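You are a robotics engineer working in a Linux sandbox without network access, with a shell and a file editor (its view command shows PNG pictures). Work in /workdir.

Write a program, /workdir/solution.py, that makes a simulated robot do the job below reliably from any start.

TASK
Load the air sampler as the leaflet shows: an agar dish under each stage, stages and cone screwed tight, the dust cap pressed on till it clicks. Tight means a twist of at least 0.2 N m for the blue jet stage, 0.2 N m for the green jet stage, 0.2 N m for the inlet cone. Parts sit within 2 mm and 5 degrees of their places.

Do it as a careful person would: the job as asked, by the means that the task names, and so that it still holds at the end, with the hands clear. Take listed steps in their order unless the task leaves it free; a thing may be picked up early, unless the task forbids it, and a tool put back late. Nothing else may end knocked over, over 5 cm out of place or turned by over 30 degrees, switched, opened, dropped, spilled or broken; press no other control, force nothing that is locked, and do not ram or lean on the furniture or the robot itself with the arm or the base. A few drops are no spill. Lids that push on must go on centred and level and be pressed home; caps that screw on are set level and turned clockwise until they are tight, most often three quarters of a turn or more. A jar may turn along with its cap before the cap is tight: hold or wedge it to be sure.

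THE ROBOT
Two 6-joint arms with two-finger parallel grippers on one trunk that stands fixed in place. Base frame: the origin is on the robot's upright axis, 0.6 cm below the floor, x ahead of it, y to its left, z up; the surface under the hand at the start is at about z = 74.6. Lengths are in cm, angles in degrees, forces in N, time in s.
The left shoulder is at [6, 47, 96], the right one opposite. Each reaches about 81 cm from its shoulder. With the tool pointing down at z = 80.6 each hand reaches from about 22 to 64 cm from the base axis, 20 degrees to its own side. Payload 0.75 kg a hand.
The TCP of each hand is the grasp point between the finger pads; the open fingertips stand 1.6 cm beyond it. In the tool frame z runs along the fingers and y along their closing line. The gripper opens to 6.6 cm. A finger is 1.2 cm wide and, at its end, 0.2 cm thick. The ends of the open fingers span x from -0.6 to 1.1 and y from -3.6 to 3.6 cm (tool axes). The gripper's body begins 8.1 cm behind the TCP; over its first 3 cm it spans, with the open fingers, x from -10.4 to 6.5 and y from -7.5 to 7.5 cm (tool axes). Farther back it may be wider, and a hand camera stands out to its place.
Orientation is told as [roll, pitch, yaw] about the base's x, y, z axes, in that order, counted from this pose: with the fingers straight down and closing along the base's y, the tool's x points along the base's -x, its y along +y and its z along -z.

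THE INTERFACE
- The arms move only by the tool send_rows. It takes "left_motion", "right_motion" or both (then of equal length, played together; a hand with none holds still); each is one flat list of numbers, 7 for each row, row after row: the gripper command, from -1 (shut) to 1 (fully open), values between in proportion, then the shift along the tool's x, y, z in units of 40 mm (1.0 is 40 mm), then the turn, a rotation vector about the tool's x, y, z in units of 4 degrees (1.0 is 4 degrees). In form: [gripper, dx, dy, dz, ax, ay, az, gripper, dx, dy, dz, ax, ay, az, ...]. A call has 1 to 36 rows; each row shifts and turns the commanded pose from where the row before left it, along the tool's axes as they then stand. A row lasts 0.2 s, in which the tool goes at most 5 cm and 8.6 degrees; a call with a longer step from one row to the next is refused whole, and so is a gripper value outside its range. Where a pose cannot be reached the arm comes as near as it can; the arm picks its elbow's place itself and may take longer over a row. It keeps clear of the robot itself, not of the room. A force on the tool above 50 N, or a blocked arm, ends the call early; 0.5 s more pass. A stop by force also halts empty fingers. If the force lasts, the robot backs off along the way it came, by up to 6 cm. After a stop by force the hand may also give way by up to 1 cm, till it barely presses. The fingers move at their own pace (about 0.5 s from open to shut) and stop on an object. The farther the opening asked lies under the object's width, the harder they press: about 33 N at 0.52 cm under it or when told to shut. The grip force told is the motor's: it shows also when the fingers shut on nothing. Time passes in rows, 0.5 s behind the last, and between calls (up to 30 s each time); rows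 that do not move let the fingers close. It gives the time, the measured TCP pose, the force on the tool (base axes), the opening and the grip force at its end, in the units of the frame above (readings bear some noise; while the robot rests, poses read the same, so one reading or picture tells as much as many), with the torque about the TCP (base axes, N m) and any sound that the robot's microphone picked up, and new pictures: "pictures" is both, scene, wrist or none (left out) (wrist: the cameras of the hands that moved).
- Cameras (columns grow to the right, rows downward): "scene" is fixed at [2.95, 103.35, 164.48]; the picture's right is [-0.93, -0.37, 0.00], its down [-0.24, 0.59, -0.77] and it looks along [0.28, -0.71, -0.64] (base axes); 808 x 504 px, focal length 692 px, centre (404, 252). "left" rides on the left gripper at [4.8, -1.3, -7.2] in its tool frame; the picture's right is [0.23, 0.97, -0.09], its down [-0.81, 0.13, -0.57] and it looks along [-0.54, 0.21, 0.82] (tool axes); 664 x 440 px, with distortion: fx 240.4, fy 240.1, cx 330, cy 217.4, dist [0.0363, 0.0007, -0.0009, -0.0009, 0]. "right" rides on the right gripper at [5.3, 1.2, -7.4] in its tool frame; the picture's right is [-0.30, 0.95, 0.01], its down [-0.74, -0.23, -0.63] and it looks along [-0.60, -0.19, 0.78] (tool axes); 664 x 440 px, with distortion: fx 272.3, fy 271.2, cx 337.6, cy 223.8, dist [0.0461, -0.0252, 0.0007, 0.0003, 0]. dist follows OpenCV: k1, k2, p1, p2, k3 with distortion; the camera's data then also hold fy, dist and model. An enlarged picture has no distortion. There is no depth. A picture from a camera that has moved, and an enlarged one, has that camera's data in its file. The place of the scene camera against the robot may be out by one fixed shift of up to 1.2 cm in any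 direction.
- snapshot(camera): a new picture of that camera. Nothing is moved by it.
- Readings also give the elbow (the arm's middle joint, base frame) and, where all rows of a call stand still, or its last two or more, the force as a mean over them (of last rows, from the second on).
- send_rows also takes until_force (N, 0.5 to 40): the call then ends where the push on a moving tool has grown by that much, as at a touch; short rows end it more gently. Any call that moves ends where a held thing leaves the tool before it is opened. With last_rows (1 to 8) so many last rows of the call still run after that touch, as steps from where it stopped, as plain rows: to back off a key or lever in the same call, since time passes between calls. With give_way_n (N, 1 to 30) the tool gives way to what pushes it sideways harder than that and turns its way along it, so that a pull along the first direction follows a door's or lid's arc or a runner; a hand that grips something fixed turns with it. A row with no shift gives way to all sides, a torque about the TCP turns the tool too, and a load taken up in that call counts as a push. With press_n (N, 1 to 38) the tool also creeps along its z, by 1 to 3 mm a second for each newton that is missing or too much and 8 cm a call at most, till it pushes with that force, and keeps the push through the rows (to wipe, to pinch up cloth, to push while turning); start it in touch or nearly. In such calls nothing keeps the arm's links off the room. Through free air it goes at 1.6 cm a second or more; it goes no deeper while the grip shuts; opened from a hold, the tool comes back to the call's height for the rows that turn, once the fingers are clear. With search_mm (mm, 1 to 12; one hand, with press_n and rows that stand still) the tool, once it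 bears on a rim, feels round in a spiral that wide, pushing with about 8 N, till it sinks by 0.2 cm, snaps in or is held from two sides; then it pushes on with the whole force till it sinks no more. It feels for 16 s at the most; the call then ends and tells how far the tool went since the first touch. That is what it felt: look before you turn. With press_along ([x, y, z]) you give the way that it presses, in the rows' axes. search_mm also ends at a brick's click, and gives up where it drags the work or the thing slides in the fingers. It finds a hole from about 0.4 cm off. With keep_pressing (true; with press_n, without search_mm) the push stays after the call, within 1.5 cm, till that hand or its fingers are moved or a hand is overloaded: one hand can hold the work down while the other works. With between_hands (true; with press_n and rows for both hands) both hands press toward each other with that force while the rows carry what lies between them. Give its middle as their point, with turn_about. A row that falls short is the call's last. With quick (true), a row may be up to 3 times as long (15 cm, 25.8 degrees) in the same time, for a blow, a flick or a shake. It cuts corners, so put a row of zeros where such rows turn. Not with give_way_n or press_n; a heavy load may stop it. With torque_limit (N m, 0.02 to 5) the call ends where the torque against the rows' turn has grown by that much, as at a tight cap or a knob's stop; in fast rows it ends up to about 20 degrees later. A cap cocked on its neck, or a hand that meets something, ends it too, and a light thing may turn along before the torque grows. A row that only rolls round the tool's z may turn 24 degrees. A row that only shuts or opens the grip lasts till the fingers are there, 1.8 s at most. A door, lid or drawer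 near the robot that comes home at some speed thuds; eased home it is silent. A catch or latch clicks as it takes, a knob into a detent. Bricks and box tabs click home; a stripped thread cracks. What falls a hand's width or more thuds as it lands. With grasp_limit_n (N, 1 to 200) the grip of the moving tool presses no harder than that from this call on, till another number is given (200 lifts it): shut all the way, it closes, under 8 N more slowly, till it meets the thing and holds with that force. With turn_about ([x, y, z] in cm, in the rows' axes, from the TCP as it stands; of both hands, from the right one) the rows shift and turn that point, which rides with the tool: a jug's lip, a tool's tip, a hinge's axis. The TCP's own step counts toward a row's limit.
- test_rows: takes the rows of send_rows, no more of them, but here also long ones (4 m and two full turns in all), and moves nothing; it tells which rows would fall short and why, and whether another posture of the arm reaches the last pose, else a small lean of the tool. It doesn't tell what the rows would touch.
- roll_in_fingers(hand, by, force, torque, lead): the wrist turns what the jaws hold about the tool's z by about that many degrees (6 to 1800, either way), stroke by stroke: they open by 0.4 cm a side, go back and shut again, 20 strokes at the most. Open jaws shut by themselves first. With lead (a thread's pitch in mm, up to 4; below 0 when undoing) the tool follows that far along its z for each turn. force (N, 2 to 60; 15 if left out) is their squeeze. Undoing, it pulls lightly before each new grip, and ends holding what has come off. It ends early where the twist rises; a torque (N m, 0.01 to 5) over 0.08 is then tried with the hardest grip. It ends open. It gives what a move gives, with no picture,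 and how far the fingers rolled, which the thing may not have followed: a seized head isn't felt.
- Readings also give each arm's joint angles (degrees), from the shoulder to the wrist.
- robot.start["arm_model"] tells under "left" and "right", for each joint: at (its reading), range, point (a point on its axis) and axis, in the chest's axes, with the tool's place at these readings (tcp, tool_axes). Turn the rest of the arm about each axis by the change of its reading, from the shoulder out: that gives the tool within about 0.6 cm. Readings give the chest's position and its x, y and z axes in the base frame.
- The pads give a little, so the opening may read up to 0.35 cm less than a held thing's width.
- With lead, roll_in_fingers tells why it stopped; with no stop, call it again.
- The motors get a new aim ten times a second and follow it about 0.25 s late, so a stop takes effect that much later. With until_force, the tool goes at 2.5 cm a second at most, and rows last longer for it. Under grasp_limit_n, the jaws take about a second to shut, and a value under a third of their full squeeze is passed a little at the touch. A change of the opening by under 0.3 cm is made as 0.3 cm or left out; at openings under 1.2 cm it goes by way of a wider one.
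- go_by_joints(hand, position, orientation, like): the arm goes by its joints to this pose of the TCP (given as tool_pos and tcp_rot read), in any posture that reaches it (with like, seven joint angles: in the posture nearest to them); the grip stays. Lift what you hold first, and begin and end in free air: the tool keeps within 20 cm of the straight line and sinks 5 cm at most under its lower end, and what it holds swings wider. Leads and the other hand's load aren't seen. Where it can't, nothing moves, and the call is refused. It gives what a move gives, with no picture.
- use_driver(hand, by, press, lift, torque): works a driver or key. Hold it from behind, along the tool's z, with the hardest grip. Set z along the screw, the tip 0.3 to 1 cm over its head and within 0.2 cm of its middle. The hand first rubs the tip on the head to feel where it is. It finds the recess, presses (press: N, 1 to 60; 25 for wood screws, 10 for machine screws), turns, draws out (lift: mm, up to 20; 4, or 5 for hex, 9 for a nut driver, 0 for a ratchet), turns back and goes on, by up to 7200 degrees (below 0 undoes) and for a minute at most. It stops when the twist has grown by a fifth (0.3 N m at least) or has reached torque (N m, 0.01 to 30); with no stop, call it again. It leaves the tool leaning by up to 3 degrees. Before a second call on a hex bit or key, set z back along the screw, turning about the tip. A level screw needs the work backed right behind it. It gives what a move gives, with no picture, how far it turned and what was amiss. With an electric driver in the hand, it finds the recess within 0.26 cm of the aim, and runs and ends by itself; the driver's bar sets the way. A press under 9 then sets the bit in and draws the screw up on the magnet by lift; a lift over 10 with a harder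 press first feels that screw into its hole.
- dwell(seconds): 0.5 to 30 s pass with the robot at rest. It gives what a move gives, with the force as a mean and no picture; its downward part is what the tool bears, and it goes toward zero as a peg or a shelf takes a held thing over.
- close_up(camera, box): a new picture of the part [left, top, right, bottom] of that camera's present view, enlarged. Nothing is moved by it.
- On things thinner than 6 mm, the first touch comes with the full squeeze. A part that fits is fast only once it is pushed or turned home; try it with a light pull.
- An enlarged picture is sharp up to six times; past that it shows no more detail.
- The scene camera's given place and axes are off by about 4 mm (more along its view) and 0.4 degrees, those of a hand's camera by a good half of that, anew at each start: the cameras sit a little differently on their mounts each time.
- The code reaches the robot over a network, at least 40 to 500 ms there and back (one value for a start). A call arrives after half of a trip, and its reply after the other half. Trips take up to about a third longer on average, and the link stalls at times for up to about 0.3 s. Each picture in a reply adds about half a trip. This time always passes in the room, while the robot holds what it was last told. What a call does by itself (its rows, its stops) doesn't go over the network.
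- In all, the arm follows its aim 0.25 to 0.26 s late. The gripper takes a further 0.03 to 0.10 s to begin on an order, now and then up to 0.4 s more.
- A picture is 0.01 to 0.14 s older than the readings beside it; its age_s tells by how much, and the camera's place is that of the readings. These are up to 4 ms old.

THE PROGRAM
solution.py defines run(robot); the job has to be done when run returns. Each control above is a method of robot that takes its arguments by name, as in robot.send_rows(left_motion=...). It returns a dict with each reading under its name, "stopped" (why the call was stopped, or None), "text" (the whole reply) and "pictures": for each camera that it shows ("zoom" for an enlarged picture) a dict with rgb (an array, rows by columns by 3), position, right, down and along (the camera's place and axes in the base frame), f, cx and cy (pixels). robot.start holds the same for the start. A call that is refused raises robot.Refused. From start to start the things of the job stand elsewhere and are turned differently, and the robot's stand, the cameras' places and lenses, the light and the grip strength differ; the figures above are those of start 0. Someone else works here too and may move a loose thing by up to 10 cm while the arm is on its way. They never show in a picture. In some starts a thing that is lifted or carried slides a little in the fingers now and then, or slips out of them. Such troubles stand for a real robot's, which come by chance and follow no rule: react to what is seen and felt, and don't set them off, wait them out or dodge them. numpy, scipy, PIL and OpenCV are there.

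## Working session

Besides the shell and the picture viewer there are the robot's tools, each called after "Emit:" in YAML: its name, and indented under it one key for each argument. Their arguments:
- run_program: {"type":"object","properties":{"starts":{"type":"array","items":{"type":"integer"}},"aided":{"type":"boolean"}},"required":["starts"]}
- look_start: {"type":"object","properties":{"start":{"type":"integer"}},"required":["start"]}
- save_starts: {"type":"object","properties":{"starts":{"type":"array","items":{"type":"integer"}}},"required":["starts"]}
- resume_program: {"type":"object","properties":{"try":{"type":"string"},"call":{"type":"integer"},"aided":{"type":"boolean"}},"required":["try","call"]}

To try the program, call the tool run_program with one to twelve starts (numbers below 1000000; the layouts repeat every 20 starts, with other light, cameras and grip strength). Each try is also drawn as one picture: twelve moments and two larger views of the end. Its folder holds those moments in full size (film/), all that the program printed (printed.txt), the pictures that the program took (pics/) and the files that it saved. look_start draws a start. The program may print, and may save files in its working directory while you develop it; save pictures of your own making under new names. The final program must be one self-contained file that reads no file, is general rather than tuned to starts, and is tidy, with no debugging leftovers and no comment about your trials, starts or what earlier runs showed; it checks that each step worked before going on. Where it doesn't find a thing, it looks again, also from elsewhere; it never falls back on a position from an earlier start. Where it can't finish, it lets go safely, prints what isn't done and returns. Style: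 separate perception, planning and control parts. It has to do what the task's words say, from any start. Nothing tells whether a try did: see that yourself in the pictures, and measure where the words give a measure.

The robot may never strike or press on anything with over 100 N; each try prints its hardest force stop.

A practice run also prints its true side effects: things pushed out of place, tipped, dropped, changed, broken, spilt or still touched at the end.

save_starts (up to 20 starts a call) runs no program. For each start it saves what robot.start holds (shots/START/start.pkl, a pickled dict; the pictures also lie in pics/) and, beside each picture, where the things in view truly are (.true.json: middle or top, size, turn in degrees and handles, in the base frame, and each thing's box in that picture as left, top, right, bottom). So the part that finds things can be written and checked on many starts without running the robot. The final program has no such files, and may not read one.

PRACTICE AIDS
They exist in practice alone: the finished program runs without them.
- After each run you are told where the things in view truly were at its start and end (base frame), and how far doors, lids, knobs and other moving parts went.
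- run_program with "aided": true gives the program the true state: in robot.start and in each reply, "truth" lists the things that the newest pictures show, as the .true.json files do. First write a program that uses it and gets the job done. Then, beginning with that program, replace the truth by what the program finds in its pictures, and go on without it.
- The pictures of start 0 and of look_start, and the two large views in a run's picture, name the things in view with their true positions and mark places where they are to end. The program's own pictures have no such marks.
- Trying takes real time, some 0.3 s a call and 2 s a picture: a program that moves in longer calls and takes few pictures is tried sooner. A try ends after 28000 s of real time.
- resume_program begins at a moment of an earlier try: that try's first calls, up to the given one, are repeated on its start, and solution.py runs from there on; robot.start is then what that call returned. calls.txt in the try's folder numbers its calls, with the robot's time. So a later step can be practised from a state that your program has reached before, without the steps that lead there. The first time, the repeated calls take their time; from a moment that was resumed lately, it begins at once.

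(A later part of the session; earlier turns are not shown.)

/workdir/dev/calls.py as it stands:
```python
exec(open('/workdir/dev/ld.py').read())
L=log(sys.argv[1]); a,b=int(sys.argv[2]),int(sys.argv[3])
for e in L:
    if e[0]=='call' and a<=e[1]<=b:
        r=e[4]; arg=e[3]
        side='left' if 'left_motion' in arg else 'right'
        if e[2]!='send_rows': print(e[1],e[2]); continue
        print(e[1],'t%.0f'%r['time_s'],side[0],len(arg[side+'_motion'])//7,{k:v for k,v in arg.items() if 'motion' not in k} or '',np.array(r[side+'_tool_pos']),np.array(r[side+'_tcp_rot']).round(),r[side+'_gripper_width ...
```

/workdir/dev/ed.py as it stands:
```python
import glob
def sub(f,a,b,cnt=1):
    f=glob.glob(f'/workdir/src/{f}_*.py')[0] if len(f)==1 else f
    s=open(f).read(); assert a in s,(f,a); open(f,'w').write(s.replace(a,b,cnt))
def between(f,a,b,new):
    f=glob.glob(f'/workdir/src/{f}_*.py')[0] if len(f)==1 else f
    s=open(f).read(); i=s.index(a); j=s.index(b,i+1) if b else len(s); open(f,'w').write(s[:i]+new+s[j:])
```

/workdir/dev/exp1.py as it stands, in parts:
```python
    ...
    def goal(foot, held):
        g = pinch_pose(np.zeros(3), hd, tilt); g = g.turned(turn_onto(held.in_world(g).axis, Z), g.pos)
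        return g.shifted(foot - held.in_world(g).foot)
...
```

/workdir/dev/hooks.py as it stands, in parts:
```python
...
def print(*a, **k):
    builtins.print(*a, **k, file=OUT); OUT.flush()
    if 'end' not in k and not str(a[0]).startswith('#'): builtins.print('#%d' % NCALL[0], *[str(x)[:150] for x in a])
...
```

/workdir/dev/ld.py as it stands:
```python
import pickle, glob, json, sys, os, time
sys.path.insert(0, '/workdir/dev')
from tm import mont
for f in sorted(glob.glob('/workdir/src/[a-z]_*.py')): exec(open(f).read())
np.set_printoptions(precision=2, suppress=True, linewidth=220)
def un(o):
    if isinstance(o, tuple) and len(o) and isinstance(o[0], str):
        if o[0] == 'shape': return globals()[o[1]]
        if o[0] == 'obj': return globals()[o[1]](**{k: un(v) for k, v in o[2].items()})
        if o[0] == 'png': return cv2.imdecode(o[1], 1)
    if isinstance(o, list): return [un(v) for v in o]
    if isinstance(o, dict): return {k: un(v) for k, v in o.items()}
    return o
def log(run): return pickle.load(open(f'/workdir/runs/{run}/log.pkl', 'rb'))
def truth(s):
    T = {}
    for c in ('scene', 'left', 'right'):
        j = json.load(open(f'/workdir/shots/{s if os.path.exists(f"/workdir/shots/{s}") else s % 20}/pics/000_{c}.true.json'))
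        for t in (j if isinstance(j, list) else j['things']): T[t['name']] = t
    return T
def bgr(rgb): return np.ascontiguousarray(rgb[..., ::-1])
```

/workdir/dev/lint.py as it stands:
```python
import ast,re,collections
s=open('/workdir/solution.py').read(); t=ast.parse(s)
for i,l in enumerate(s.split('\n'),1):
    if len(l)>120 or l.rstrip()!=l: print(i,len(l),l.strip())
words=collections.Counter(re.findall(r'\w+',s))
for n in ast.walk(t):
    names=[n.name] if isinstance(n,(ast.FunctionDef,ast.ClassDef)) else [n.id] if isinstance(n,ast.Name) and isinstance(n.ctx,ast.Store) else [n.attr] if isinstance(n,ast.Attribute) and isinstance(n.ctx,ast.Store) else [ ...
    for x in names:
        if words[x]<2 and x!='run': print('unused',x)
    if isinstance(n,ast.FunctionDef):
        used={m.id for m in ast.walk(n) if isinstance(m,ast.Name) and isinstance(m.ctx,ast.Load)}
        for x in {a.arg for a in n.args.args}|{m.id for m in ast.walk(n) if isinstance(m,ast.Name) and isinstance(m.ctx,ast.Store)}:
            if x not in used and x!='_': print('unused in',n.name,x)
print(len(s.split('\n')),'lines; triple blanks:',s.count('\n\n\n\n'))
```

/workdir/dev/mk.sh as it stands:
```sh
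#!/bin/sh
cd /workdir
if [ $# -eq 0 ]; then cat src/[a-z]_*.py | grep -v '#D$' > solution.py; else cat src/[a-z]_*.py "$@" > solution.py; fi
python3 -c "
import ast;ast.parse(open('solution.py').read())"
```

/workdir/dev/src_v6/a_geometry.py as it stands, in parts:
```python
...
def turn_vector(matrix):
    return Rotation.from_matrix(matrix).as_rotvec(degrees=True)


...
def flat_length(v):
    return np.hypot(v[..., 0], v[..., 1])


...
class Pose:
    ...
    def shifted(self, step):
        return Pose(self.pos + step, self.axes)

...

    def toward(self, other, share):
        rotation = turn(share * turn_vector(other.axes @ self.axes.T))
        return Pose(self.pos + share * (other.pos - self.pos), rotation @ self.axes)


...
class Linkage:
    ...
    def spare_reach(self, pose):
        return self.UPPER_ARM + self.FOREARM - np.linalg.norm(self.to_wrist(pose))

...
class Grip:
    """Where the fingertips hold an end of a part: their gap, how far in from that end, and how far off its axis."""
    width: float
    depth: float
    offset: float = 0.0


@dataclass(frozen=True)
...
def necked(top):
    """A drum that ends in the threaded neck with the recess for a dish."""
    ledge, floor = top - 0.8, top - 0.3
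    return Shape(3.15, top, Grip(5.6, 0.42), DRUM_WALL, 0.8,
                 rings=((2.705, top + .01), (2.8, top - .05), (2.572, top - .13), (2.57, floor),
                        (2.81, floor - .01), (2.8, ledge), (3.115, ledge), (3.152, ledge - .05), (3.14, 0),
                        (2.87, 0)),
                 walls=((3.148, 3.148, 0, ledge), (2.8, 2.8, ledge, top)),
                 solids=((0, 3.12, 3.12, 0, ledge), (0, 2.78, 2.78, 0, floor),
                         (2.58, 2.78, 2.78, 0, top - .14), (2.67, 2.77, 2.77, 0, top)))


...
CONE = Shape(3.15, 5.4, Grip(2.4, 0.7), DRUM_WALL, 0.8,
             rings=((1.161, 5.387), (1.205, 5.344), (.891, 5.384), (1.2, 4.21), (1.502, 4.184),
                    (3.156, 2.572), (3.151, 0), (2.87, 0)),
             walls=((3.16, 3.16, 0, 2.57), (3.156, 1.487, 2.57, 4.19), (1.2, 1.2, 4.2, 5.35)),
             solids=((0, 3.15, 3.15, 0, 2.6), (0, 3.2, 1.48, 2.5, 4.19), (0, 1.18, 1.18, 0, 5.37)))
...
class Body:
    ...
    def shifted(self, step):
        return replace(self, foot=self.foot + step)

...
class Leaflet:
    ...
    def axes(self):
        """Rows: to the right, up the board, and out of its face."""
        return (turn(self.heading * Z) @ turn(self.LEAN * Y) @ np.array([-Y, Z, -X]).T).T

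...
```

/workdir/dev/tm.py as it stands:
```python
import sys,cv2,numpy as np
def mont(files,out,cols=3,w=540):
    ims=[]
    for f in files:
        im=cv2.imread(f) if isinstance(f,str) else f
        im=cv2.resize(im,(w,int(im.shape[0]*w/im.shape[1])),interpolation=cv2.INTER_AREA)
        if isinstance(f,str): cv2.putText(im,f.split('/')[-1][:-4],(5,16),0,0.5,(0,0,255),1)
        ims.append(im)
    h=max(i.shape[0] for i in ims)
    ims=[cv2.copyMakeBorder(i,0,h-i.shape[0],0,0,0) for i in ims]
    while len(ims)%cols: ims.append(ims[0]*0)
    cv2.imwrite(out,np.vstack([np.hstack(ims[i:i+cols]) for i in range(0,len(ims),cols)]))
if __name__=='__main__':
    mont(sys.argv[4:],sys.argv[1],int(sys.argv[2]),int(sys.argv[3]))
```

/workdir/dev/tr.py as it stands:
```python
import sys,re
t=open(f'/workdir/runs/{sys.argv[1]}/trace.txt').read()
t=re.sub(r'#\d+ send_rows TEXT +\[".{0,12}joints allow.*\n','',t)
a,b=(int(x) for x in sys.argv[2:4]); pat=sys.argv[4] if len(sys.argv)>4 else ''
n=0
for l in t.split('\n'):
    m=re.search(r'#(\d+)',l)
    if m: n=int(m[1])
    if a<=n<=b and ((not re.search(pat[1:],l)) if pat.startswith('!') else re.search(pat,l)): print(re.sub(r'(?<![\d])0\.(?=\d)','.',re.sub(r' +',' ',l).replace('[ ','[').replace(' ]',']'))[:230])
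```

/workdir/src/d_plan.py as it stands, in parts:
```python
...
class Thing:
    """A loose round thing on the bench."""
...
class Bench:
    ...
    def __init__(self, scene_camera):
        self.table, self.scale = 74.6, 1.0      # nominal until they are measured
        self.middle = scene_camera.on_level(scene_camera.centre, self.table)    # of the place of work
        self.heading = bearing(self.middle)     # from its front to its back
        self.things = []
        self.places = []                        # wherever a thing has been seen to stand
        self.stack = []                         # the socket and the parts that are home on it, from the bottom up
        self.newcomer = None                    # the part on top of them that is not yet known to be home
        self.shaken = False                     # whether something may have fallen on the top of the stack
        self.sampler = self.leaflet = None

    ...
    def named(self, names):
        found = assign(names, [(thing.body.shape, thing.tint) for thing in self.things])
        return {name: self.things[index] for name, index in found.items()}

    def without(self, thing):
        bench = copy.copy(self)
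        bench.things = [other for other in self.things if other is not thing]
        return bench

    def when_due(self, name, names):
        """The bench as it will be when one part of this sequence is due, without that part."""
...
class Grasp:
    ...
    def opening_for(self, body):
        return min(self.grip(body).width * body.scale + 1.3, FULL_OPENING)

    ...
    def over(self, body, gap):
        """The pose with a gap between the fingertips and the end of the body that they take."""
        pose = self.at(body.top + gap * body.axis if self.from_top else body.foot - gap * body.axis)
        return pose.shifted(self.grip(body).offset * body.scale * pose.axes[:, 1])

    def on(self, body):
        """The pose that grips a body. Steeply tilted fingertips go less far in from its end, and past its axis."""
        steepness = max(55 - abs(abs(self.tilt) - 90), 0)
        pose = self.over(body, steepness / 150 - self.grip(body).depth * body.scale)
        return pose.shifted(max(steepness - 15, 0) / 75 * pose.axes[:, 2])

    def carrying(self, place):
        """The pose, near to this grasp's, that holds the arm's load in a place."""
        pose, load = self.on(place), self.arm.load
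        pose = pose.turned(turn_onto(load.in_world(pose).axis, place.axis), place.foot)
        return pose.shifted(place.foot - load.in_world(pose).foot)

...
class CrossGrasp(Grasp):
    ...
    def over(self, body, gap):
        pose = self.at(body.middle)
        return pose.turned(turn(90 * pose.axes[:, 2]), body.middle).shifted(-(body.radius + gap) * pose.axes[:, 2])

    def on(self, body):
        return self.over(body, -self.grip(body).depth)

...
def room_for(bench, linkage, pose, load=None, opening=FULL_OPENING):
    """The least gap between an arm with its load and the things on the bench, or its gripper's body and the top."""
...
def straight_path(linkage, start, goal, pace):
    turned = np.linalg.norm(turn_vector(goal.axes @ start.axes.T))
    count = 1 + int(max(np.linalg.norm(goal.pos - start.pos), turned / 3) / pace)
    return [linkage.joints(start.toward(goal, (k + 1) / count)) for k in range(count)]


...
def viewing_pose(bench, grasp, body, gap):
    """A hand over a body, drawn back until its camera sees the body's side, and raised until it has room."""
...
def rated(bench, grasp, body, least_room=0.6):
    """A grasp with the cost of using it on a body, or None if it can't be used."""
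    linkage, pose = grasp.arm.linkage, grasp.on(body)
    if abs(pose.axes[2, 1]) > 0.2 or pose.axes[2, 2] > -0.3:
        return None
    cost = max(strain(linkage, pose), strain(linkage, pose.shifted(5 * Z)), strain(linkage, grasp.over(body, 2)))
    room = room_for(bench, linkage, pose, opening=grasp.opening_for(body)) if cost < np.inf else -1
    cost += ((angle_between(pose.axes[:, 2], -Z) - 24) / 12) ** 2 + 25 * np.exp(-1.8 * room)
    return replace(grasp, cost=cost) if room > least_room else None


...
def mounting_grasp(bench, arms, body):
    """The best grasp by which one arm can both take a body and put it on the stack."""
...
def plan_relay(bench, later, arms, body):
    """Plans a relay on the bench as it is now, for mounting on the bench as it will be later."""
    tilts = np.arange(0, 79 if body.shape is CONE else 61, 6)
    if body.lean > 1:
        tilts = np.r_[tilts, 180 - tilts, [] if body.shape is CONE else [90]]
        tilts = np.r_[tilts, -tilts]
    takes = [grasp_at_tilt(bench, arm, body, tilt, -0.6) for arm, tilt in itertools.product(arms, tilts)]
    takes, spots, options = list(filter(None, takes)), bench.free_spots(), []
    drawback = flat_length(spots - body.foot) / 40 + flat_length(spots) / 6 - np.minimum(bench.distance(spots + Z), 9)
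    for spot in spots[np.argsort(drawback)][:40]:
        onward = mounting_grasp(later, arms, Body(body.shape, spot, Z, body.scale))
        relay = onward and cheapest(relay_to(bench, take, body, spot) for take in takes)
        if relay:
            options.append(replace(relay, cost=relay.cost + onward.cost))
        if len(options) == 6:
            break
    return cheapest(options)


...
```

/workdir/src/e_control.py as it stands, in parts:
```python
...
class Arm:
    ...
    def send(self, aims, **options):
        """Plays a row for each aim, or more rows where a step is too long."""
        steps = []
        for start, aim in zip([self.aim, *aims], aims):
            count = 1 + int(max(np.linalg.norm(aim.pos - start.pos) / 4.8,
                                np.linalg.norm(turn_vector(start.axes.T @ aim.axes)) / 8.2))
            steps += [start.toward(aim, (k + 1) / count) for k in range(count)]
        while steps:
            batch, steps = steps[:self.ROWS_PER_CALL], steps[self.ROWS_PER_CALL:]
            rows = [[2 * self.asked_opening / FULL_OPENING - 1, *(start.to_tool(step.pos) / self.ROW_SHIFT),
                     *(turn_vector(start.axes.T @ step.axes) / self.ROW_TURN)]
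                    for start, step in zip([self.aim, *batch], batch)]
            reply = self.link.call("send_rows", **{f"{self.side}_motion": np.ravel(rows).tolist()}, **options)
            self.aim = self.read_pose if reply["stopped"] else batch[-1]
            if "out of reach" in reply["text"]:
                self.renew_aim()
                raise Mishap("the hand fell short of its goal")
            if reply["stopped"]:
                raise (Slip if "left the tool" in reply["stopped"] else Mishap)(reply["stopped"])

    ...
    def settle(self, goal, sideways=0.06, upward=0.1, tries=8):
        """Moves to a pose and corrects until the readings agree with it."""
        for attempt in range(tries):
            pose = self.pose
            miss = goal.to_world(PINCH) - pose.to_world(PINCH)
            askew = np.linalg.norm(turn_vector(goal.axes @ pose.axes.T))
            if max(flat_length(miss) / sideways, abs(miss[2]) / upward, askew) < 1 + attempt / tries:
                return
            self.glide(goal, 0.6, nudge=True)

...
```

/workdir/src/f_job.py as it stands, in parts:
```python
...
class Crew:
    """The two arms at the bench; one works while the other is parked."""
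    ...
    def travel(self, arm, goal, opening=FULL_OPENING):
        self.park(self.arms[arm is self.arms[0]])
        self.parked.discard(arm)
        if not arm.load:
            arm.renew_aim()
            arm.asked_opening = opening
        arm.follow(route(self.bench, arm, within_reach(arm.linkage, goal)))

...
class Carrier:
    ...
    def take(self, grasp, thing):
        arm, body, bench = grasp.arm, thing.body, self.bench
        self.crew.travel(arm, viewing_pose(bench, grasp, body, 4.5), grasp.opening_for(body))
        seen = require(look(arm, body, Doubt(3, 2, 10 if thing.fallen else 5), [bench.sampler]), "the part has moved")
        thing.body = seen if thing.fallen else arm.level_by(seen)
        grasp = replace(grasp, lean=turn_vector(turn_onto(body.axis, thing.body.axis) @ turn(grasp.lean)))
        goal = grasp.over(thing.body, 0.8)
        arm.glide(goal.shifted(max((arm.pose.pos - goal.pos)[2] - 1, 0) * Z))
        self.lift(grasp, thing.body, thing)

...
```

```bash
cd /workdir && cp -r src dev/src_v7 && python3 - <<'EOF'
exec(open('/workdir/dev/ed.py').read())
sub('a','''    """Where the fingertips hold an end of a part: their gap, how far in from that end, and how far off its axis."""
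    width: float
    depth: float
    offset: float = 0.0
''','''    """Where the fingertips hold an end of a part: their gap, how far in from that end, and how far off its axis."""
    width: float
    depth: float
    offset: float = 0.0
    over_ledge: bool = False
''')
sub('a','Grip(5.6, 0.42)','Grip(5.6, 0.42, over_ledge=True)')
between('d','    def on(self, body):\n        """The pose that grips','    def carrying','''    def on(self, body):
        """The pose that grips a body.

        Steeply tilted fingertips go less far in from its end, and past its axis; their lower corner stays off a ledge.
        """
        grip, steepness = self.grip(body), max(55 - abs(abs(self.tilt) - 90), 0)
        pose = self.over(body, steepness / 150 - grip.depth * body.scale)
        along_tips = -np.sign(self.tilt) * np.interp(abs(self.tilt), [31, 42], [0, 0.33]) * grip.over_ledge
        return pose.shifted(pose.axes @ [along_tips, 0, max(steepness - 15, 0) / 75])

''')
sub('d','''        self.shaken = False                     # whether''','''        self.tried = []                         # the poses by which loose things were to be taken
        self.shaken = False                     # whether''')
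sub('d','''    return replace(grasp, cost=cost) if room > least_room else None''','''    cost += 20 * sum(np.exp(-(pose.angle_to(tried) / 4) ** 2) for tried in bench.tried
                     if np.linalg.norm(pose.pos - tried.pos) < 4)
    return replace(grasp, cost=cost) if room > least_room else None''')
sub('a','''    def toward(self, other, share):''','''    def angle_to(self, other):
        return np.linalg.norm(turn_vector(other.axes @ self.axes.T))

    def toward(self, other, share):''')
sub('d','''    turned = np.linalg.norm(turn_vector(goal.axes @ start.axes.T))
    count = 1 + int(max(np.linalg.norm(goal.pos - start.pos), turned / 3) / pace)''','''    count = 1 + int(max(np.linalg.norm(goal.pos - start.pos), start.angle_to(goal) / 3) / pace)''')
sub('e','''            count = 1 + int(max(np.linalg.norm(aim.pos - start.pos) / 4.8,
                                np.linalg.norm(turn_vector(start.axes.T @ aim.axes)) / 8.2))''','''            count = 1 + int(max(np.linalg.norm(aim.pos - start.pos) / 4.8, start.angle_to(aim) / 8.2))''')
sub('e','''            askew = np.linalg.norm(turn_vector(goal.axes @ pose.axes.T))
            if max(flat_length(miss) / sideways, abs(miss[2]) / upward, askew) < 1''','''            if max(flat_length(miss) / sideways, abs(miss[2]) / upward, pose.angle_to(goal)) < 1''')
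sub('d','tilts = np.arange(0, 79 if body.shape is CONE else 61, 6)','tilts = np.arange(0, 79 if body.shape is CONE else 61, 6 if body.lean > 1 else 2)')
sub('f','''        arm, body, bench = grasp.arm, thing.body, self.bench
        self.crew.travel(arm, viewing_pose(bench, grasp, body, 4.5)''','''        arm, body, bench = grasp.arm, thing.body, self.bench
        bench.tried.append(grasp.on(body))
        self.crew.travel(arm, viewing_pose(bench, grasp, body, 4.5)''')
EOF
cat > dev/t_relay.py <<'EOF'
exec(open('/workdir/dev/ld.py').read())
def bench_of(run):
    L=log(run); e=[e for e in L if e[0]=='bench'][0]
    class R: start=pickle.load(open('/workdir/shots/14/start.pkl','rb'))
    c=Crew(R); b=c.bench
    b.things=[Thing(un(x[0]),x[1]) for x in e[1]]; b.sampler,b.leaflet,b.table,b.scale=un(e[2]),un(e[3]),e[4],e[5]
    b.stack=[b.sampler.socket]; b.middle,b.heading=b.sampler.socket.foot,b.leaflet.heading; b.places=[t.body.foot for t in b.things]
    return c,b,e[6]
if __name__=='__main__':
  for run in sys.argv[1:]:
    c,b,order=bench_of(os.path.basename(run)); out=[]
    for n in order:
        t=b.named(order)[n]; g=mounting_grasp(b.when_due(n,order),c.arms,t.body)
        if g: out.append('%s %s%d r%.1f'%(n[:2],g.arm.side[0],g.tilt,room_for(b.when_due(n,order),g.arm.linkage,g.on(t.body),opening=g.opening_for(t.body)))); continue
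        for k in range(2):
            t0=time.time(); r=plan_relay(b.without(t),b.when_due(n,order),c.arms,t.body)
            if not r: out.append(n[:2]+' NONE'); break
            g=r.take; out.append('[%s %s%d h%.0f r%.1f sp%.1f c%.0f %.0fs]'%(n[:2],g.arm.side[0],g.tilt,g.heading,room_for(b.without(t),g.arm.linkage,g.on(t.body),opening=g.opening_for(t.body)),g.arm.linkage.spare_reach(g.on(t.body)),r.cost,time.time()-t0))
            if r.cost<20: break
            b.tried.append(g.on(t.body))
    print(run[-3:],*out,sep=' | ')
EOF
python3 dev/t_relay.py runs/036_*
```

```text
314 | [re l22 h-101 r3.2 sp18.3 c3 5s] | bl r24 r3.9 | ye r24 r5.8 | gr r24 r8.0 | [br l20 h-76 r3.6 sp15.2 c3 5s] | [in l54 h-40 r0.6 sp1.9 c33 2s] | [in l58 h-50 r0.2 sp2.3 c45 2s] | [du l20 h-23 r6.5 sp9.1 c3 5s]
322 | ye l28 r6.5 | bl r40 r1.9 | re r28 r4.8 | gr r28 r6.8 | br r28 r5.5 | in r32 r6.5 | du l32 r3.2
330 | br l32 r4.3 | bl r28 r5.3 | ye l36 r4.4 | gr r28 r2.7 | re r28 r5.4 | in r32 r4.8 | du r32 r5.6
331 | [br l22 h-27 r5.9 sp5.7 c3 3s] | bl r28 r7.4 | ye r28 r4.2 | gr r28 r6.7 | [re l22 h-89 r6.0 sp11.5 c4 4s] | in r28 r3.0 | du r32 r5.2
332 | br l40 r3.6 | bl r24 r4.3 | ye l40 r3.7 | gr r24 r6.4 | re r18 r3.9 | in r24 r2.9 | du r24 r6.1
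333 | [br l44 h-61 r1.0 sp2.3 c17 2s] | bl r24 r4.5 | ye r24 r5.7 | gr r24 r6.4 | re r24 r4.8 | in r24 r7.2 | [du l22 h-57 r6.2 sp11.2 c3 5s]
335 | re l32 r4.7 | bl l40 r3.0 | ye l36 r4.5 | gr r24 r8.1 | br r24 r1.9 | in r24 r4.4 | du r24 r3.6
336 | re l24 r5.8 | bl r32 r7.5 | ye l24 r5.7 | gr r32 r5.3 | br l24 r5.9 | in l24 r2.2 | du l28 r1.9
337 | br r18 r2.1 | bl r18 r4.2 | ye l36 r4.6 | gr r24 r4.2 | re r24 r0.8 | in r24 r9.3 | du l40 r4.1
338 | br l28 r5.6 | bl r24 r5.6 | ye r28 r5.4 | gr r24 r8.1 | re l28 r5.6 | in r28 r3.0 | du l32 r2.6
339 | re r18 r3.7 | bl r40 r1.7 | ye r24 r3.7 | gr r24 r5.1 | br l36 r4.5 | in r24 r6.2 | du r32 r1.8
342 | ye l28 r5.1 | [bl r46 h18 r2.2 sp2.0 c15 2s] | re r28 r4.5 | gr r28 r6.9 | br r28 r6.2 | in r32 r7.1 | du l32 r3.7
```

```bash
cd /workdir && sh dev/mk.sh && python3 dev/lint.py; sh dev/mk.sh dev/hooks.py
```

```text
unused in grip self
2142 lines; triple blanks: 0
```

Emit:
run_program:
  starts: [354,374,362,382,348,355,359,340,341,343,347,349]

```text
start 354: the program ran to its end; ended at 1676 s after 918 calls; force stops 0; side effects: none; picture: runs/037_start354/film.png
truly, at the start (base frame, cm): red agar dish middle [45.3, 24.3, 74.5], turned 96.0 degrees; yellow agar dish middle [66.5, -32.9, 74.5], turned -4.0 degrees; brown agar dish middle [47.6, 17.4, 74.5], turned -98.0 degrees; blue jet stage middle [43.2, -7.3, 75.6], turned 79.0 degrees; green jet stage middle [31.6, -22.0, 75.6], turned 161.0 degrees; inlet cone middle [64.8, -1.7, 76.6], turned -143.0 degrees; orange dust cap middle [60.5, 23.7, 74.7], turned -102.0 degrees
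truly, at the end (base frame, cm): red agar dish middle [53.3, -8.4, 81.8], turned 22.0 degrees; brown agar dish middle [53.3, -8.4, 87.4], turned 73.0 degrees; blue jet stage middle [53.3, -8.4, 82.5], turned -37.0 degrees; green jet stage middle [53.3, -8.4, 85.2], turned -104.0 degrees; inlet cone middle [53.3, -8.4, 89.0], turned 108.0 degrees; orange dust cap middle [53.3, -8.4, 91.4], turned 174.0 degrees
#153 inlet cone: the fingers do not get round the part
#173 inlet cone: the fingers do not get round the part
#195 DRAW IN
#918 The sampler is loaded.

start 374: the program ran to its end; ended at 1731 s after 921 calls; force stops 0; side effects: none; picture: runs/037_start374/film.png
truly, at the start (base frame, cm): red agar dish middle [45.3, 24.3, 74.5], turned 96.0 degrees; yellow agar dish middle [66.5, -32.9, 74.5], turned -4.0 degrees; brown agar dish middle [47.6, 17.4, 74.5], turned -98.0 degrees; blue jet stage middle [43.2, -7.3, 75.6], turned 79.0 degrees; green jet stage middle [31.6, -22.0, 75.6], turned 161.0 degrees; inlet cone middle [64.8, -1.7, 76.6], turned -143.0 degrees; orange dust cap middle [60.5, 23.7, 74.7], turned -102.0 degrees
truly, at the end (base frame, cm): red agar dish middle [53.3, -8.4, 81.8], turned 13.0 degrees; brown agar dish middle [53.3, -8.4, 87.4], turned 71.0 degrees; blue jet stage middle [53.3, -8.4, 82.5], turned -47.0 degrees; green jet stage middle [53.3, -8.4, 85.2], turned -102.0 degrees; inlet cone middle [53.3, -8.4, 89.0], turned 108.0 degrees; orange dust cap middle [53.3, -8.4, 91.4], turned -85.0 degrees
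#154 DRAW IN
#921 The sampler is loaded.

start 362: the program ran to its end; ended at 1355 s after 718 calls; force stops 0; side effects: none; picture: runs/037_start362/film.png
truly, at the start (base frame, cm): yellow agar dish middle [53.9, 23.2, 74.3], turned 62.0 degrees; red agar dish middle [33.3, -3.2, 74.3], turned 171.0 degrees; brown agar dish middle [34.1, -15.3, 74.3], turned 80.0 degrees; blue jet stage middle [73.1, -24.6, 75.5], turned 177.0 degrees; green jet stage middle [52.9, -26.3, 75.5], turned -23.0 degrees; inlet cone middle [58.9, -16.4, 76.4], turned -62.0 degrees; orange dust cap middle [46.4, 15.0, 74.5], turned -171.0 degrees; crusted electrode middle [53.2, -98.0, 74.5], turned -80.0 degrees
truly, at the end (base frame, cm): yellow agar dish middle [48.8, -1.2, 81.5], turned -19.0 degrees; red agar dish middle [48.8, -1.1, 84.3], turned -131.0 degrees; brown agar dish middle [48.8, -1.0, 87.0], turned 178.0 degrees; blue jet stage middle [48.8, -1.1, 82.2], turned 36.0 degrees; green jet stage middle [48.8, -1.1, 84.9], turned 136.0 degrees; inlet cone middle [48.8, -1.1, 88.6], turned 165.0 degrees; orange dust cap middle [48.8, -1.1, 90.9], turned -99.0 degrees
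#718 The sampler is loaded.

start 382: the program ran to its end; ended at 1835 s after 884 calls; force stops 0; side effects: none; picture: runs/037_start382/film.png
truly, at the start (base frame, cm): yellow agar dish middle [53.9, 23.2, 74.3], turned 62.0 degrees; red agar dish middle [33.3, -3.2, 74.3], turned 171.0 degrees; brown agar dish middle [34.1, -15.3, 74.3], turned 80.0 degrees; blue jet stage middle [73.1, -24.6, 75.5], turned 177.0 degrees; green jet stage middle [52.9, -26.3, 75.5], turned -23.0 degrees; inlet cone middle [58.9, -16.4, 76.4], turned -62.0 degrees; orange dust cap middle [46.4, 15.0, 74.5], turned -171.0 degrees; crusted electrode middle [53.2, -98.0, 74.5], turned -80.0 degrees
truly, at the end (base frame, cm): yellow agar dish middle [48.8, -1.2, 81.5], turned -29.0 degrees; red agar dish middle [48.7, -1.0, 84.3], turned -132.0 degrees; brown agar dish middle [48.9, -1.1, 87.0], turned 177.0 degrees; blue jet stage middle [48.8, -1.1, 82.2], turned 69.0 degrees; green jet stage middle [48.8, -1.1, 84.9], turned 137.0 degrees; inlet cone middle [48.8, -1.1, 88.6], turned 154.0 degrees; orange dust cap middle [48.8, -1.1, 90.9], turned -99.0 degrees
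#114 blue jet stage: the fingers missed the part
#133 DRAW IN
#821 CAUGHT
#840 CAUGHT
#884 The sampler is loaded.

start 348: the program ran to its end; ended at 1470 s after 714 calls; force stops 0; side effects: none; picture: runs/037_start348/film.png
truly, at the start (base frame, cm): brown agar dish middle [59.1, 22.1, 74.5], turned 16.0 degrees; yellow agar dish middle [61.2, 39.0, 74.5], turned -160.0 degrees; red agar dish middle [52.7, -2.8, 74.5], turned 133.0 degrees; blue jet stage middle [61.0, -22.7, 75.6], turned -121.0 degrees; green jet stage middle [36.5, -21.4, 75.6], turned -170.0 degrees; inlet cone middle [61.2, 9.9, 76.5], turned 86.0 degrees; orange dust cap middle [37.2, 4.0, 74.7], turned 70.0 degrees
truly, at the end (base frame, cm): brown agar dish middle [46.0, 9.8, 81.4], turned 19.0 degrees; yellow agar dish middle [46.0, 9.8, 84.0], turned -175.0 degrees; red agar dish middle [46.0, 9.8, 86.6], turned 111.0 degrees; blue jet stage middle [46.0, 9.8, 82.0], turned -90.0 degrees; green jet stage middle [46.0, 9.8, 84.6], turned 163.0 degrees; inlet cone middle [46.0, 9.8, 88.2], turned -177.0 degrees; orange dust cap middle [46.0, 9.8, 90.4], turned 0.0 degrees
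#187 blue jet stage: stopped in row 1 (left hand): the held thing left the tool; the commanded pose is now the measured one
#714 The sampler is loaded.

start 355: the program ran to its end; ended at 1620 s after 799 calls; force stops 0; side effects: none; picture: runs/037_start355/film.png
truly, at the start (base frame, cm): red agar dish middle [48.4, 9.5, 75.5], turned -174.0 degrees; yellow agar dish middle [50.1, 24.9, 75.5], turned 167.0 degrees; brown agar dish middle [52.2, -17.7, 75.5], turned 92.0 degrees; blue jet stage middle [62.1, 4.5, 76.6], turned -85.0 degrees; green jet stage middle [33.5, -31.2, 76.6], turned -126.0 degrees; inlet cone middle [34.3, -4.8, 77.7], turned 14.0 degrees; orange dust cap middle [60.5, -18.3, 75.6], turned 51.0 degrees
truly, at the end (base frame, cm): red agar dish middle [45.6, -7.1, 83.1], turned -127.0 degrees; blue jet stage middle [45.7, -7.0, 83.7], turned 136.0 degrees; green jet stage middle [45.7, -7.0, 86.6], turned 17.0 degrees; inlet cone middle [45.7, -7.0, 90.5], turned -60.0 degrees; orange dust cap middle [45.7, -7.0, 93.0], turned 55.0 degrees
#94 CAUGHT
#760 CAUGHT
#799 The sampler is loaded.

start 359: the program ran to its end; ended at 1453 s after 744 calls; force stops 0; side effects: none; picture: runs/037_start359/film.png
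truly, at the start (base frame, cm): red agar dish middle [57.8, -23.0, 74.2], turned 64.0 degrees; yellow agar dish middle [33.3, -7.2, 74.2], turned 67.0 degrees; brown agar dish middle [62.3, 15.2, 74.2], turned 132.0 degrees; blue jet stage middle [62.1, -1.3, 75.4], turned -142.0 degrees; green jet stage middle [39.2, -27.4, 75.4], turned -5.0 degrees; inlet cone middle [29.3, -22.8, 76.4], turned 96.0 degrees; orange dust cap middle [42.3, 7.3, 74.4], turned 103.0 degrees
truly, at the end (base frame, cm): yellow agar dish middle [45.0, -9.4, 84.6], turned 124.0 degrees; brown agar dish middle [44.9, -9.4, 87.4], turned 76.0 degrees; blue jet stage middle [44.8, -9.4, 82.4], turned -101.0 degrees; green jet stage middle [44.8, -9.4, 85.2], turned -17.0 degrees; inlet cone middle [44.8, -9.4, 89.1], turned 56.0 degrees; orange dust cap middle [44.8, -9.4, 91.5], turned 112.0 degrees
#76 DRAW IN
#106 DRAW IN
#140 blue jet stage: the part has moved
#163 DRAW IN
#685 CAUGHT
#699 CAUGHT
#744 The sampler is loaded.

start 340: the program ran to its end; ended at 2040 s after 822 calls; force stops 0; side effects: none; picture: runs/037_start340/film.png
truly, at the start (base frame, cm): yellow agar dish middle [45.1, -4.4, 75.2], turned -152.0 degrees; red agar dish middle [47.0, 45.0, 75.2], turned -59.0 degrees; brown agar dish middle [55.8, 25.9, 75.2], turned -14.0 degrees; blue jet stage middle [36.3, 7.2, 76.3], turned 36.0 degrees; green jet stage middle [38.9, -11.7, 76.3], turned 171.0 degrees; inlet cone middle [54.6, 5.1, 77.2], turned -38.0 degrees; orange dust cap middle [38.2, 36.3, 75.3], turned -20.0 degrees; leaflet middle [72.5, 12.8, 87.0], turned -96.0 degrees
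truly, at the end (base frame, cm): yellow agar dish middle [46.4, 20.5, 82.0], turned -117.0 degrees; red agar dish middle [46.3, 20.4, 84.6], turned 0.0 degrees; brown agar dish middle [46.4, 20.3, 87.2], turned 93.0 degrees; blue jet stage middle [46.3, 20.4, 82.6], turned 4.0 degrees; green jet stage middle [46.3, 20.4, 85.2], turned 97.0 degrees; inlet cone middle [46.3, 20.4, 88.7], turned -147.0 degrees; orange dust cap middle [46.3, 20.4, 90.9], turned 74.0 degrees; crusted electrode middle [43.9, -76.6, 75.3], turned -84.0 degrees
#207 DRAW IN
#246 blue jet stage: stopped in row 17 (left hand): the held thing left the tool; the commanded pose is now the measured one
#630 CAUGHT
#822 The sampler is loaded.

start 341: the program ran to its end; ended at 1603 s after 805 calls; force stops 0; side effects: none; picture: runs/037_start341/film.png
truly, at the start (base frame, cm): red agar dish middle [58.3, 27.9, 74.8], turned -137.0 degrees; yellow agar dish middle [46.1, -13.1, 74.8], turned 108.0 degrees; brown agar dish middle [35.7, 6.9, 74.8], turned -141.0 degrees; blue jet stage middle [36.4, -14.0, 76.0], turned -86.0 degrees; green jet stage middle [42.3, -27.6, 76.0], turned -106.0 degrees; inlet cone middle [56.9, -11.6, 77.0], turned 122.0 degrees; orange dust cap middle [37.8, 26.0, 74.9], turned -114.0 degrees
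truly, at the end (base frame, cm): red agar dish middle [49.4, 2.8, 82.4], turned -129.0 degrees; yellow agar dish middle [49.3, 2.8, 85.3], turned 48.0 degrees; brown agar dish middle [49.4, 2.8, 88.2], turned 146.0 degrees; blue jet stage middle [49.3, 2.8, 83.0], turned 177.0 degrees; green jet stage middle [49.3, 2.8, 85.9], turned -93.0 degrees; inlet cone middle [49.3, 2.8, 89.8], turned -8.0 degrees; orange dust cap middle [49.3, 2.8, 92.3], turned -13.0 degrees
#136 DRAW IN
#805 The sampler is loaded.

start 343: the program ran to its end; ended at 1468 s after 808 calls; force stops 0; side effects: none; picture: runs/037_start343/film.png
truly, at the start (base frame, cm): brown agar dish middle [40.5, 14.9, 74.4], turned 84.0 degrees; yellow agar dish middle [48.5, 33.5, 74.4], turned -33.0 degrees; red agar dish middle [61.9, -14.9, 74.4], turned 29.0 degrees; blue jet stage middle [61.4, 5.2, 75.6], turned 69.0 degrees; green jet stage middle [42.6, -28.1, 75.6], turned -114.0 degrees; inlet cone middle [54.8, -24.8, 76.6], turned 58.0 degrees; orange dust cap middle [32.6, 0.1, 74.6], turned 121.0 degrees; leaflet middle [78.5, -11.2, 87.6], turned -95.0 degrees
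truly, at the end (base frame, cm): brown agar dish middle [47.3, -2.2, 82.0], turned 157.0 degrees; yellow agar dish middle [47.4, -2.1, 84.9], turned -154.0 degrees; blue jet stage middle [47.3, -2.1, 82.7], turned -101.0 degrees; green jet stage middle [47.3, -2.1, 85.6], turned -152.0 degrees; inlet cone middle [47.3, -2.1, 89.5], turned -7.0 degrees; orange dust cap middle [47.3, -2.1, 92.0], turned 169.0 degrees
#808 The sampler is loaded.

start 347: the program ran to its end; ended at 1241 s after 702 calls; force stops 0; side effects: none; picture: runs/037_start347/film.png
truly, at the start (base frame, cm): yellow agar dish middle [58.1, 35.0, 74.7], turned 123.0 degrees; red agar dish middle [42.2, 23.3, 74.7], turned 0.0 degrees; brown agar dish middle [41.6, 36.1, 74.7], turned -100.0 degrees; blue jet stage middle [40.2, -2.1, 75.8], turned 161.0 degrees; green jet stage middle [36.9, -13.2, 75.8], turned 110.0 degrees; inlet cone middle [62.1, 2.9, 76.7], turned -150.0 degrees; orange dust cap middle [60.9, 14.7, 74.8], turned -148.0 degrees
truly, at the end (base frame, cm): yellow agar dish middle [50.6, 10.4, 81.7], turned 67.0 degrees; red agar dish middle [50.6, 10.5, 84.4], turned 63.0 degrees; brown agar dish middle [50.6, 10.5, 87.1], turned 128.0 degrees; blue jet stage middle [50.6, 10.5, 82.3], turned 54.0 degrees; green jet stage middle [50.6, 10.5, 85.0], turned 35.0 degrees; inlet cone middle [50.6, 10.5, 88.7], turned 158.0 degrees; orange dust cap middle [50.6, 10.5, 91.0], turned -165.0 degrees
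#347 green jet stage: stopped in row 6 (left hand): the held thing left the tool; the commanded pose is now the measured one
#636 dust cap: the part is not under the hand
#702 The sampler is loaded.

start 349: the program ran to its end; ended at 1788 s after 846 calls; force stops 0; side effects: none; picture: runs/037_start349/film.png
truly, at the start (base frame, cm): red agar dish middle [35.6, -2.4, 74.3], turned -70.0 degrees; brown agar dish middle [49.0, 15.6, 74.3], turned 157.0 degrees; yellow agar dish middle [72.7, -28.6, 74.3], turned -139.0 degrees; blue jet stage middle [52.3, -23.8, 75.4], turned 89.0 degrees; green jet stage middle [45.9, -35.3, 75.4], turned -127.0 degrees; inlet cone middle [62.9, -2.3, 76.4], turned -93.0 degrees; orange dust cap middle [40.5, 25.0, 74.4], turned 46.0 degrees
truly, at the end (base frame, cm): red agar dish middle [48.8, -5.7, 81.7], turned -34.0 degrees; brown agar dish middle [48.7, -5.7, 84.5], turned -137.0 degrees; blue jet stage middle [48.8, -5.8, 82.3], turned -42.0 degrees; green jet stage middle [48.8, -5.8, 85.2], turned 139.0 degrees; inlet cone middle [48.8, -5.8, 89.0], turned -92.0 degrees; orange dust cap middle [48.8, -5.8, 91.4], turned 144.0 degrees
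#65 inlet cone: the part has moved
#846 The sampler is loaded.
```

```bash
cd /workdir && python3 dev/grips.py runs/037_* && python3 - <<'EOF'
import pickle,numpy as np
np.set_printoptions(suppress=True)
R=pickle.load(open('/tmp/grips.pkl','rb'))
S=[r for r in R if r[2]=='STAGE' and r[6]<78]
for r in sorted(S,key=lambda r:r[3]):
    if r[3]>33 or r[5]<1: print(r[0],r[1],'tilt %.0f'%r[3],'w %.2f (%.2f)'%(r[5],r[5]/r[13]),np.round(r[7:13],2))
EOF
python3 dev/tr.py 037_start382 95 134 | cut -c1-160; python3 dev/calls.py 037_start382 107 116 | cut -c1-200;  python3 dev/tr.py 037_start354 135 196 '!look'| cut -c1-160; python3 dev/calls.py 037_start354 145 153 | cut -c1-200; python3 dev/calls.py 037_start354 166 173 | cut -c1-200
```

```text
037_start341 304 tilt 36 w 5.94 (5.58) [ 0.07  0.09 -0.28  0.07  0.09 -0.29]
037_start343 100 tilt 36 w 5.92 (5.55) [ 0.08 -0.02 -0.43  0.13  0.   -0.4 ]
037_start348 329 tilt 40 w 5.31 (5.50) [ 0.15 -0.04 -0.24  0.19 -0.02 -0.28]
037_start362 109 tilt 40 w 5.64 (5.59) [ 0.28  0.07 -0.33  0.27  0.02 -0.33]
037_start355 132 tilt 40 w 5.94 (5.60) [ 0.18  0.09 -0.28  0.31  0.08 -0.18]
037_start348 146 tilt 40 w 5.36 (5.55) [ 0.23  0.08 -0.19  0.31  0.05 -0.14]
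037_start382 114 tilt 40 w 0.00 (0.00) [ 0.2   0.03 -0.15  0.35 -0.07  0.06]
037_start359 75 tilt 42 w 5.87 (5.56) [ 0.28  0.12 -0.16  0.31  0.07 -0.14]
037_start382 132 tilt 54 w 5.54 (5.51) [ 0.16  0.05 -0.12  0.2   0.1  -0.14]
#96 look DISH .83 [-0. -.08 .02] [.2 .1] 
#96 inspect [-.01 -.08 .02] [.16 .07]
#102 MOUNT blue jet stage right 40 18.19 5.43
#105 look Shape .78 [.56 -.2 -.23] [-.6 1.1] 
#108 look STAGE .97 [-.1 -.09 .11] [-.1 -.3] 
#111 look STAGE .93 [.02 .03 -.03] [0. 0.] 
blue jet stage: the fingers missed the part
#121 RELAY blue jet stage right 54 28.22 [33.11 11.09 73.63] .00 23.88
#124 look STAGE .90 [.37 .37 .32] [-1.2 -.2] 
#128 look STAGE .88 [.05 -.05 -.09] [.1 .1] 
DRAW IN
107 t265 r 26  [ 72.4  -24.99  83.61] [ -2. -38.  21.] 6.6 0.1 [6. 2. 5.] [-0.12  0.29 -0.01]  
108 close_up
109 t268 r 5  [ 72.56 -25.04  82.92] [ -2. -38.  21.] 6.6 0.0 [-24.  -8.   2.] [ 0.14 -0.2  -0.02]  
110 t271 r 10  [ 72.7  -25.31  79.03] [ -1. -37.  21.] 6.6 0.0 [-24.  -8.   4.] [ 0.03  0.07 -0.03]  
111 close_up
112 t273 r 4  [ 72.59 -25.18  78.42] [ -2. -37.  21.] 6.6 0.2 [-7. -4.  4.] [ 0.07 -0.25 -0.02]  
113 t275 r 5  [ 72.77 -25.11  77.97] [ -1. -37.  21.] 6.6 0.1 [-17.  -6.   5.] [-0.04  0.36 -0.07]  
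114 t278 r 8 {'grasp_limit_n': 16} [ 72.93 -25.14  78.17] [ -2. -38.  21.] 0.0 25.5 [-14.  -4.   3.] [ 0.01 -0.15 -0.01]  
115 t280 r 4 {'grasp_limit_n': 200} [ 72.86 -25.05  78.09] [ -2. -37.  21.] 1.29 0.1 [-4. -1.  1.] [-0.09  0.1   0.04]  
116 t282 r 7  [ 72.46 -25.21  78.64] [ -2. -36.  21.] 1.29 0.1 [12.  4. -7.] [ 0.07 -0.26 -0.03]  
inlet cone: the fingers do not get round the part
#160 RELAY inlet cone right 46 38.23 [42.18 8.98 73.61] .00 27.47
inlet cone: the fingers do not get round the part
#180 RELAY inlet cone left 56 -38.58 [42.18 8.98 73.61] .00 39.02
DRAW IN
145 t320 r 4  [63.59 -2.6  80.99] [ -5. -46.  65.] 3.81 0.0 [ 8.  4. -4.] [ 0.01  0.09 -0.01]  
146 t321 r 4  [63.54 -2.69 80.73] [ -5. -45.  65.] 3.81 0.1 [ 1.  0. -5.] [-0.15  0.03  0.05]  
147 t323 r 4  [63.71 -2.54 81.17] [ -5. -46.  65.] 3.81 0.1 [-5. -2. -5.] [ 0.17 -0.15 -0.15]  
148 t324 r 4  [63.66 -2.54 81.06] [ -5. -46.  65.] 3.81 0.1 [23. 14. -6.] [-0.02  0.28  0.1 ]  
149 t326 r 7  [63.72 -2.51 80.25] [ -5. -46.  65.] 3.81 0.0 [-10.  -5.   3.] [ 0.    0.01 -0.02]  
150 t327 r 4  [63.63 -2.61 79.83] [ -6. -46.  65.] 3.81 0.0 [25. 14. -7.] [-0.18  0.18  0.13]  
151 t329 r 4  [63.61 -2.57 80.04] [ -5. -46.  65.] 3.81 0.0 [20. 11. -8.] [ 0.18 -0.08 -0.16]  
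152 t330 r 4  [63.53 -2.69 79.72] [ -5. -46.  65.] 3.81 0.1 [-3. -1. -3.] [ 0.11 -0.06 -0.12]  
153 t332 r 4  [63.44 -2.75 79.6 ] [ -5. -45.  65.] 3.81 0.1 [-16. -10.   2.] [ 0.14 -0.05 -0.1 ]  
166 close_up
167 t362 r 4  [63.8  -1.97 81.19] [ -5. -46.  44.] 3.81 0.1 [-12.  -9.   4.] [-0.12  0.26 -0.04]  
168 t363 r 4  [63.79 -1.86 81.28] [ -5. -47.  45.] 3.81 0.2 [-14. -12.   4.] [ 0.08  0.06 -0.01]  
169 t365 r 7  [63.92 -1.8  80.68] [ -4. -47.  44.] 3.81 0.0 [-15. -11.   6.] [-0.29  0.29 -0.13]  
170 t367 r 4  [63.9  -1.78 80.66] [ -5. -47.  44.] 3.81 0.0 [-4. -3.  9.] [-0.53  0.81 -0.08]  
171 t368 r 4  [63.92 -1.79 80.66] [ -5. -47.  44.] 3.81 0.0 [ 0. -0. 11.] [-0.6   0.99 -0.12]  
172 t370 r 4  [63.9  -1.72 80.68] [ -5. -47.  45.] 3.81 0.1 [ 0.  1. 12.] [-0.78  1.18 -0.04]  
173 t371 r 4  [63.96 -1.79 80.72] [ -5. -48.  44.] 3.81 0.2 [16. 13. 11.] [-0.96  1.39 -0.05]  
```

```bash
cd /workdir && python3 dev/tr.py 037_start359 55 165 '!look|down'| cut -c1-160; python3 dev/calls.py 037_start359 73 79 | cut -c1-200; python3 dev/calls.py 037_start359 104 108 | cut -c1-200; python3 dev/calls.py 037_start359 161 165 | cut -c1-200
```

```text
#61 order ['re', 'bl', 'ye', 'gr', 'br', 'in', 'du'] sampler [44.07 -8.23 79.46] -.28 leaflet [71.63 -13.06 72.96] things 7
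#61 red agar dish [57.33 -21.55 73.32] -.80 1.45
#61 blue jet stage [61.33 .3 73.36] -144.50 1.28
#61 yellow agar dish [32.46 -6.49 73.35] 41.89 1.27
#61 green jet stage [39.06 -26.53 73.36] 153.75 .94
#61 brown agar dish [61.16 16.81 73.54] 15.30 .52
#61 inlet cone [28.93 -22.18 73.39] 17.15 .05
#61 dust cap [41.2 8.42 73.56] 20.43 1.25
#65 RELAY blue jet stage right 42 40.41 [29.81 9.74 73.13] .00 12.61
DRAW IN
#92 MOUNT red agar dish right 18 46.56 1.19
DRAW IN
#111 direct [-.03 0. .01]
#115 above foot-ref [.01 -.03 .33] tilt [.15 .02] F [0. -1. 2.] T [.26 -.14 -.03] w 5.21 8.5
#117 lower foot-ref [-.02 -.08 -.1] tilt [.28 .1] F [-2. -1. 3.] T [.02 -.03 -.03] w 5.21 8.8
#119 lower foot-ref [-.08 -.09 -.26] tilt [.41 .24] F [-6. -8. 3.] T [-.13 .25 -.11] w 5.21 9.1
#124 inspect [-.06 -.1 0.] [.33 .32]
#130 MOUNT blue jet stage right 24 87.43 1.10
blue jet stage: the part has moved
#149 MOUNT blue jet stage right 24 129.13 1.25
DRAW IN
73 t173 r 4  [60.99 -0.84 78.89] [ -8. -42.  49.] 6.6 0.1 [ 9.  8. -2.] [-0.13  0.32 -0.05]  
74 t175 r 5  [61.23 -0.62 78.54] [ -8. -42.  49.] 6.6 0.1 [-20. -17.   4.] [ 0.14 -0.26  0.01]  
75 t178 r 8 {'grasp_limit_n': 16} [61.28 -0.63 78.56] [ -8. -42.  49.] 5.87 16.4 [-6. -6.  4.] [-0.27  0.24  0.  ]  
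76 t180 r 8  [60.87 -0.96 78.7 ] [ -7. -40.  48.] 5.87 16.1 [15. 12. -9.] [ 0.17 -0.3   0.05]  
77 t186 r 28  [ 62.39 -12.76  78.23] [ -7. -38.  48.] 5.87 16.6 [18. 11. -6.] [-0.12  0.28  0.12]  
78 close_up
79 t193 r 26  [30.87  8.62 80.16] [ -6. -34. 112.] 5.87 16.7 [-0. -2. -1.] [ 0.04  0.04 -0.03]  
104 t240 r 7  [ 57.54 -22.59  75.92] [ -4. -16.  51.] 6.6 0.1 [-12.  -6.   3.] [-0.09 -0.02  0.  ]  
105 t243 r 8 {'grasp_limit_n': 9} [ 57.57 -22.59  75.83] [ -4. -16.  51.] 5.21 8.7 [-14.  -6.   4.] [ 0.12 -0.06 -0.04]  
106 t245 r 8  [ 57.17 -22.73  76.96] [ -4. -15.  51.] 5.21 9.1 [-1. -0. -7.] [ 0.18 -0.27 -0.05]  
107 t247 r 6  [ 56.71 -22.89  76.84] [ -3. -14.  51.] 5.21 9.0 [-4. -2. -5.] [ 0.18 -0.27 -0.01]  
108 close_up
161 t376 r 6  [27.04  3.65 77.89] [ -3. -21. 133.] 6.6 0.0 [1. 2. 4.] [-0.24  0.19  0.13]  
162 t379 r 8 {'grasp_limit_n': 16} [27.07  3.62 77.79] [ -3. -21. 134.] 5.87 16.3 [-5. -9.  4.] [ 0.32 -0.17 -0.13]  
163 t381 r 8  [26.77  3.12 78.36] [ -1. -21. 133.] 5.87 16.3 [ 0.  1. -9.] [ 0.3  -0.16 -0.1 ]  
164 t383 r 6  [26.63  2.84 78.33] [  0. -20. 133.] 5.87 16.2 [-2. -3. -6.] [ 0.31 -0.17 -0.1 ]  
165 close_up
```

```bash
cd /workdir && sed -n 108,116p runs/037_start382/calls.txt | cut -c1-120; cat > solution.py <<'EOF'
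import numpy as np, cv2
def run(robot):
    ims=[]
    def shot():
        r=robot.close_up(camera='right',box=[190,110,490,310]); ims.append(r['pictures']['zoom']['rgb'][...,::-1])
        r=robot.snapshot(camera='right')
        print(r['right_tool_pos'],r['right_tcp_rot'],r['right_gripper_width'],[(t['centre'],t['tilt']) for t in r['truth'] if 'blue' in t['name']])
    shot()
    for w in (6.1,5.75):
        robot.send_rows(right_motion=[2*w/6.6-1,0,0,0,0,0,0]*3); shot()
    robot.send_rows(right_motion=[-1,0,0,0,0,0,0]*8,grasp_limit_n=16); shot()
    cv2.imwrite('seq.png',np.vstack([np.hstack(ims[:2]),np.hstack(ims[2:])]))
EOF
```

```text
108 265.0 s close_up
109 268.1 s send_rows
110 271.0 s send_rows
111 271.4 s close_up
112 273.4 s send_rows
113 275.2 s send_rows
114 278.4 s send_rows
115 280.1 s send_rows
116 282.3 s send_rows
```

Emit:
resume_program:
  try: "037_start382"
  call: 113
  aided: true

```text
start 382: the program crashed; ended at 276 s after 2 calls; force stops 0; side effects: none; picture: runs/038_start382/film.png
truly, at the start (base frame, cm): yellow agar dish middle [53.9, 23.2, 74.3], turned 62.0 degrees; red agar dish middle [33.3, -3.2, 74.3], turned 171.0 degrees; brown agar dish middle [34.1, -15.3, 74.3], turned 80.0 degrees; blue jet stage middle [73.1, -24.6, 75.5], turned 177.0 degrees; green jet stage middle [52.9, -26.3, 75.5], turned -23.0 degrees; inlet cone middle [58.9, -16.4, 76.4], turned -62.0 degrees; orange dust cap middle [46.4, 15.0, 74.5], turned -171.0 degrees; crusted electrode middle [53.2, -98.0, 74.5], turned -80.0 degrees
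truly, at the end (base frame, cm): yellow agar dish middle [48.8, -1.2, 81.5], turned -29.0 degrees; red agar dish middle [33.3, -3.2, 74.3], turned 171.0 degrees; brown agar dish middle [34.1, -15.3, 74.3], turned 80.0 degrees; blue jet stage middle [73.1, -24.6, 75.5], turned 177.0 degrees; green jet stage middle [52.9, -26.3, 75.5], turned -23.0 degrees; inlet cone middle [58.9, -16.4, 76.4], turned -62.0 degrees; orange dust cap middle [46.4, 15.0, 74.5], turned -171.0 degrees; box of sampling gloves middle [96.1, -41.2, 77.1], turned -98.0 degrees; leaflet middle [79.1, 4.4, 87.8], turned -88.0 degrees
Traceback (most recent call last):
  File "solution.py", line 8, in run
    shot()
    ~~~~^^
  File "solution.py", line 7, in shot
    print(r['right_tool_pos'],r['right_tcp_rot'],r['right_gripper_width'],[(t['centre'],t['tilt']) for t in r['truth'] if 'blue' in t['name']])
          ~^^^^^^^^^^^^^^^^^^
KeyError: 'right_tool_pos'
```

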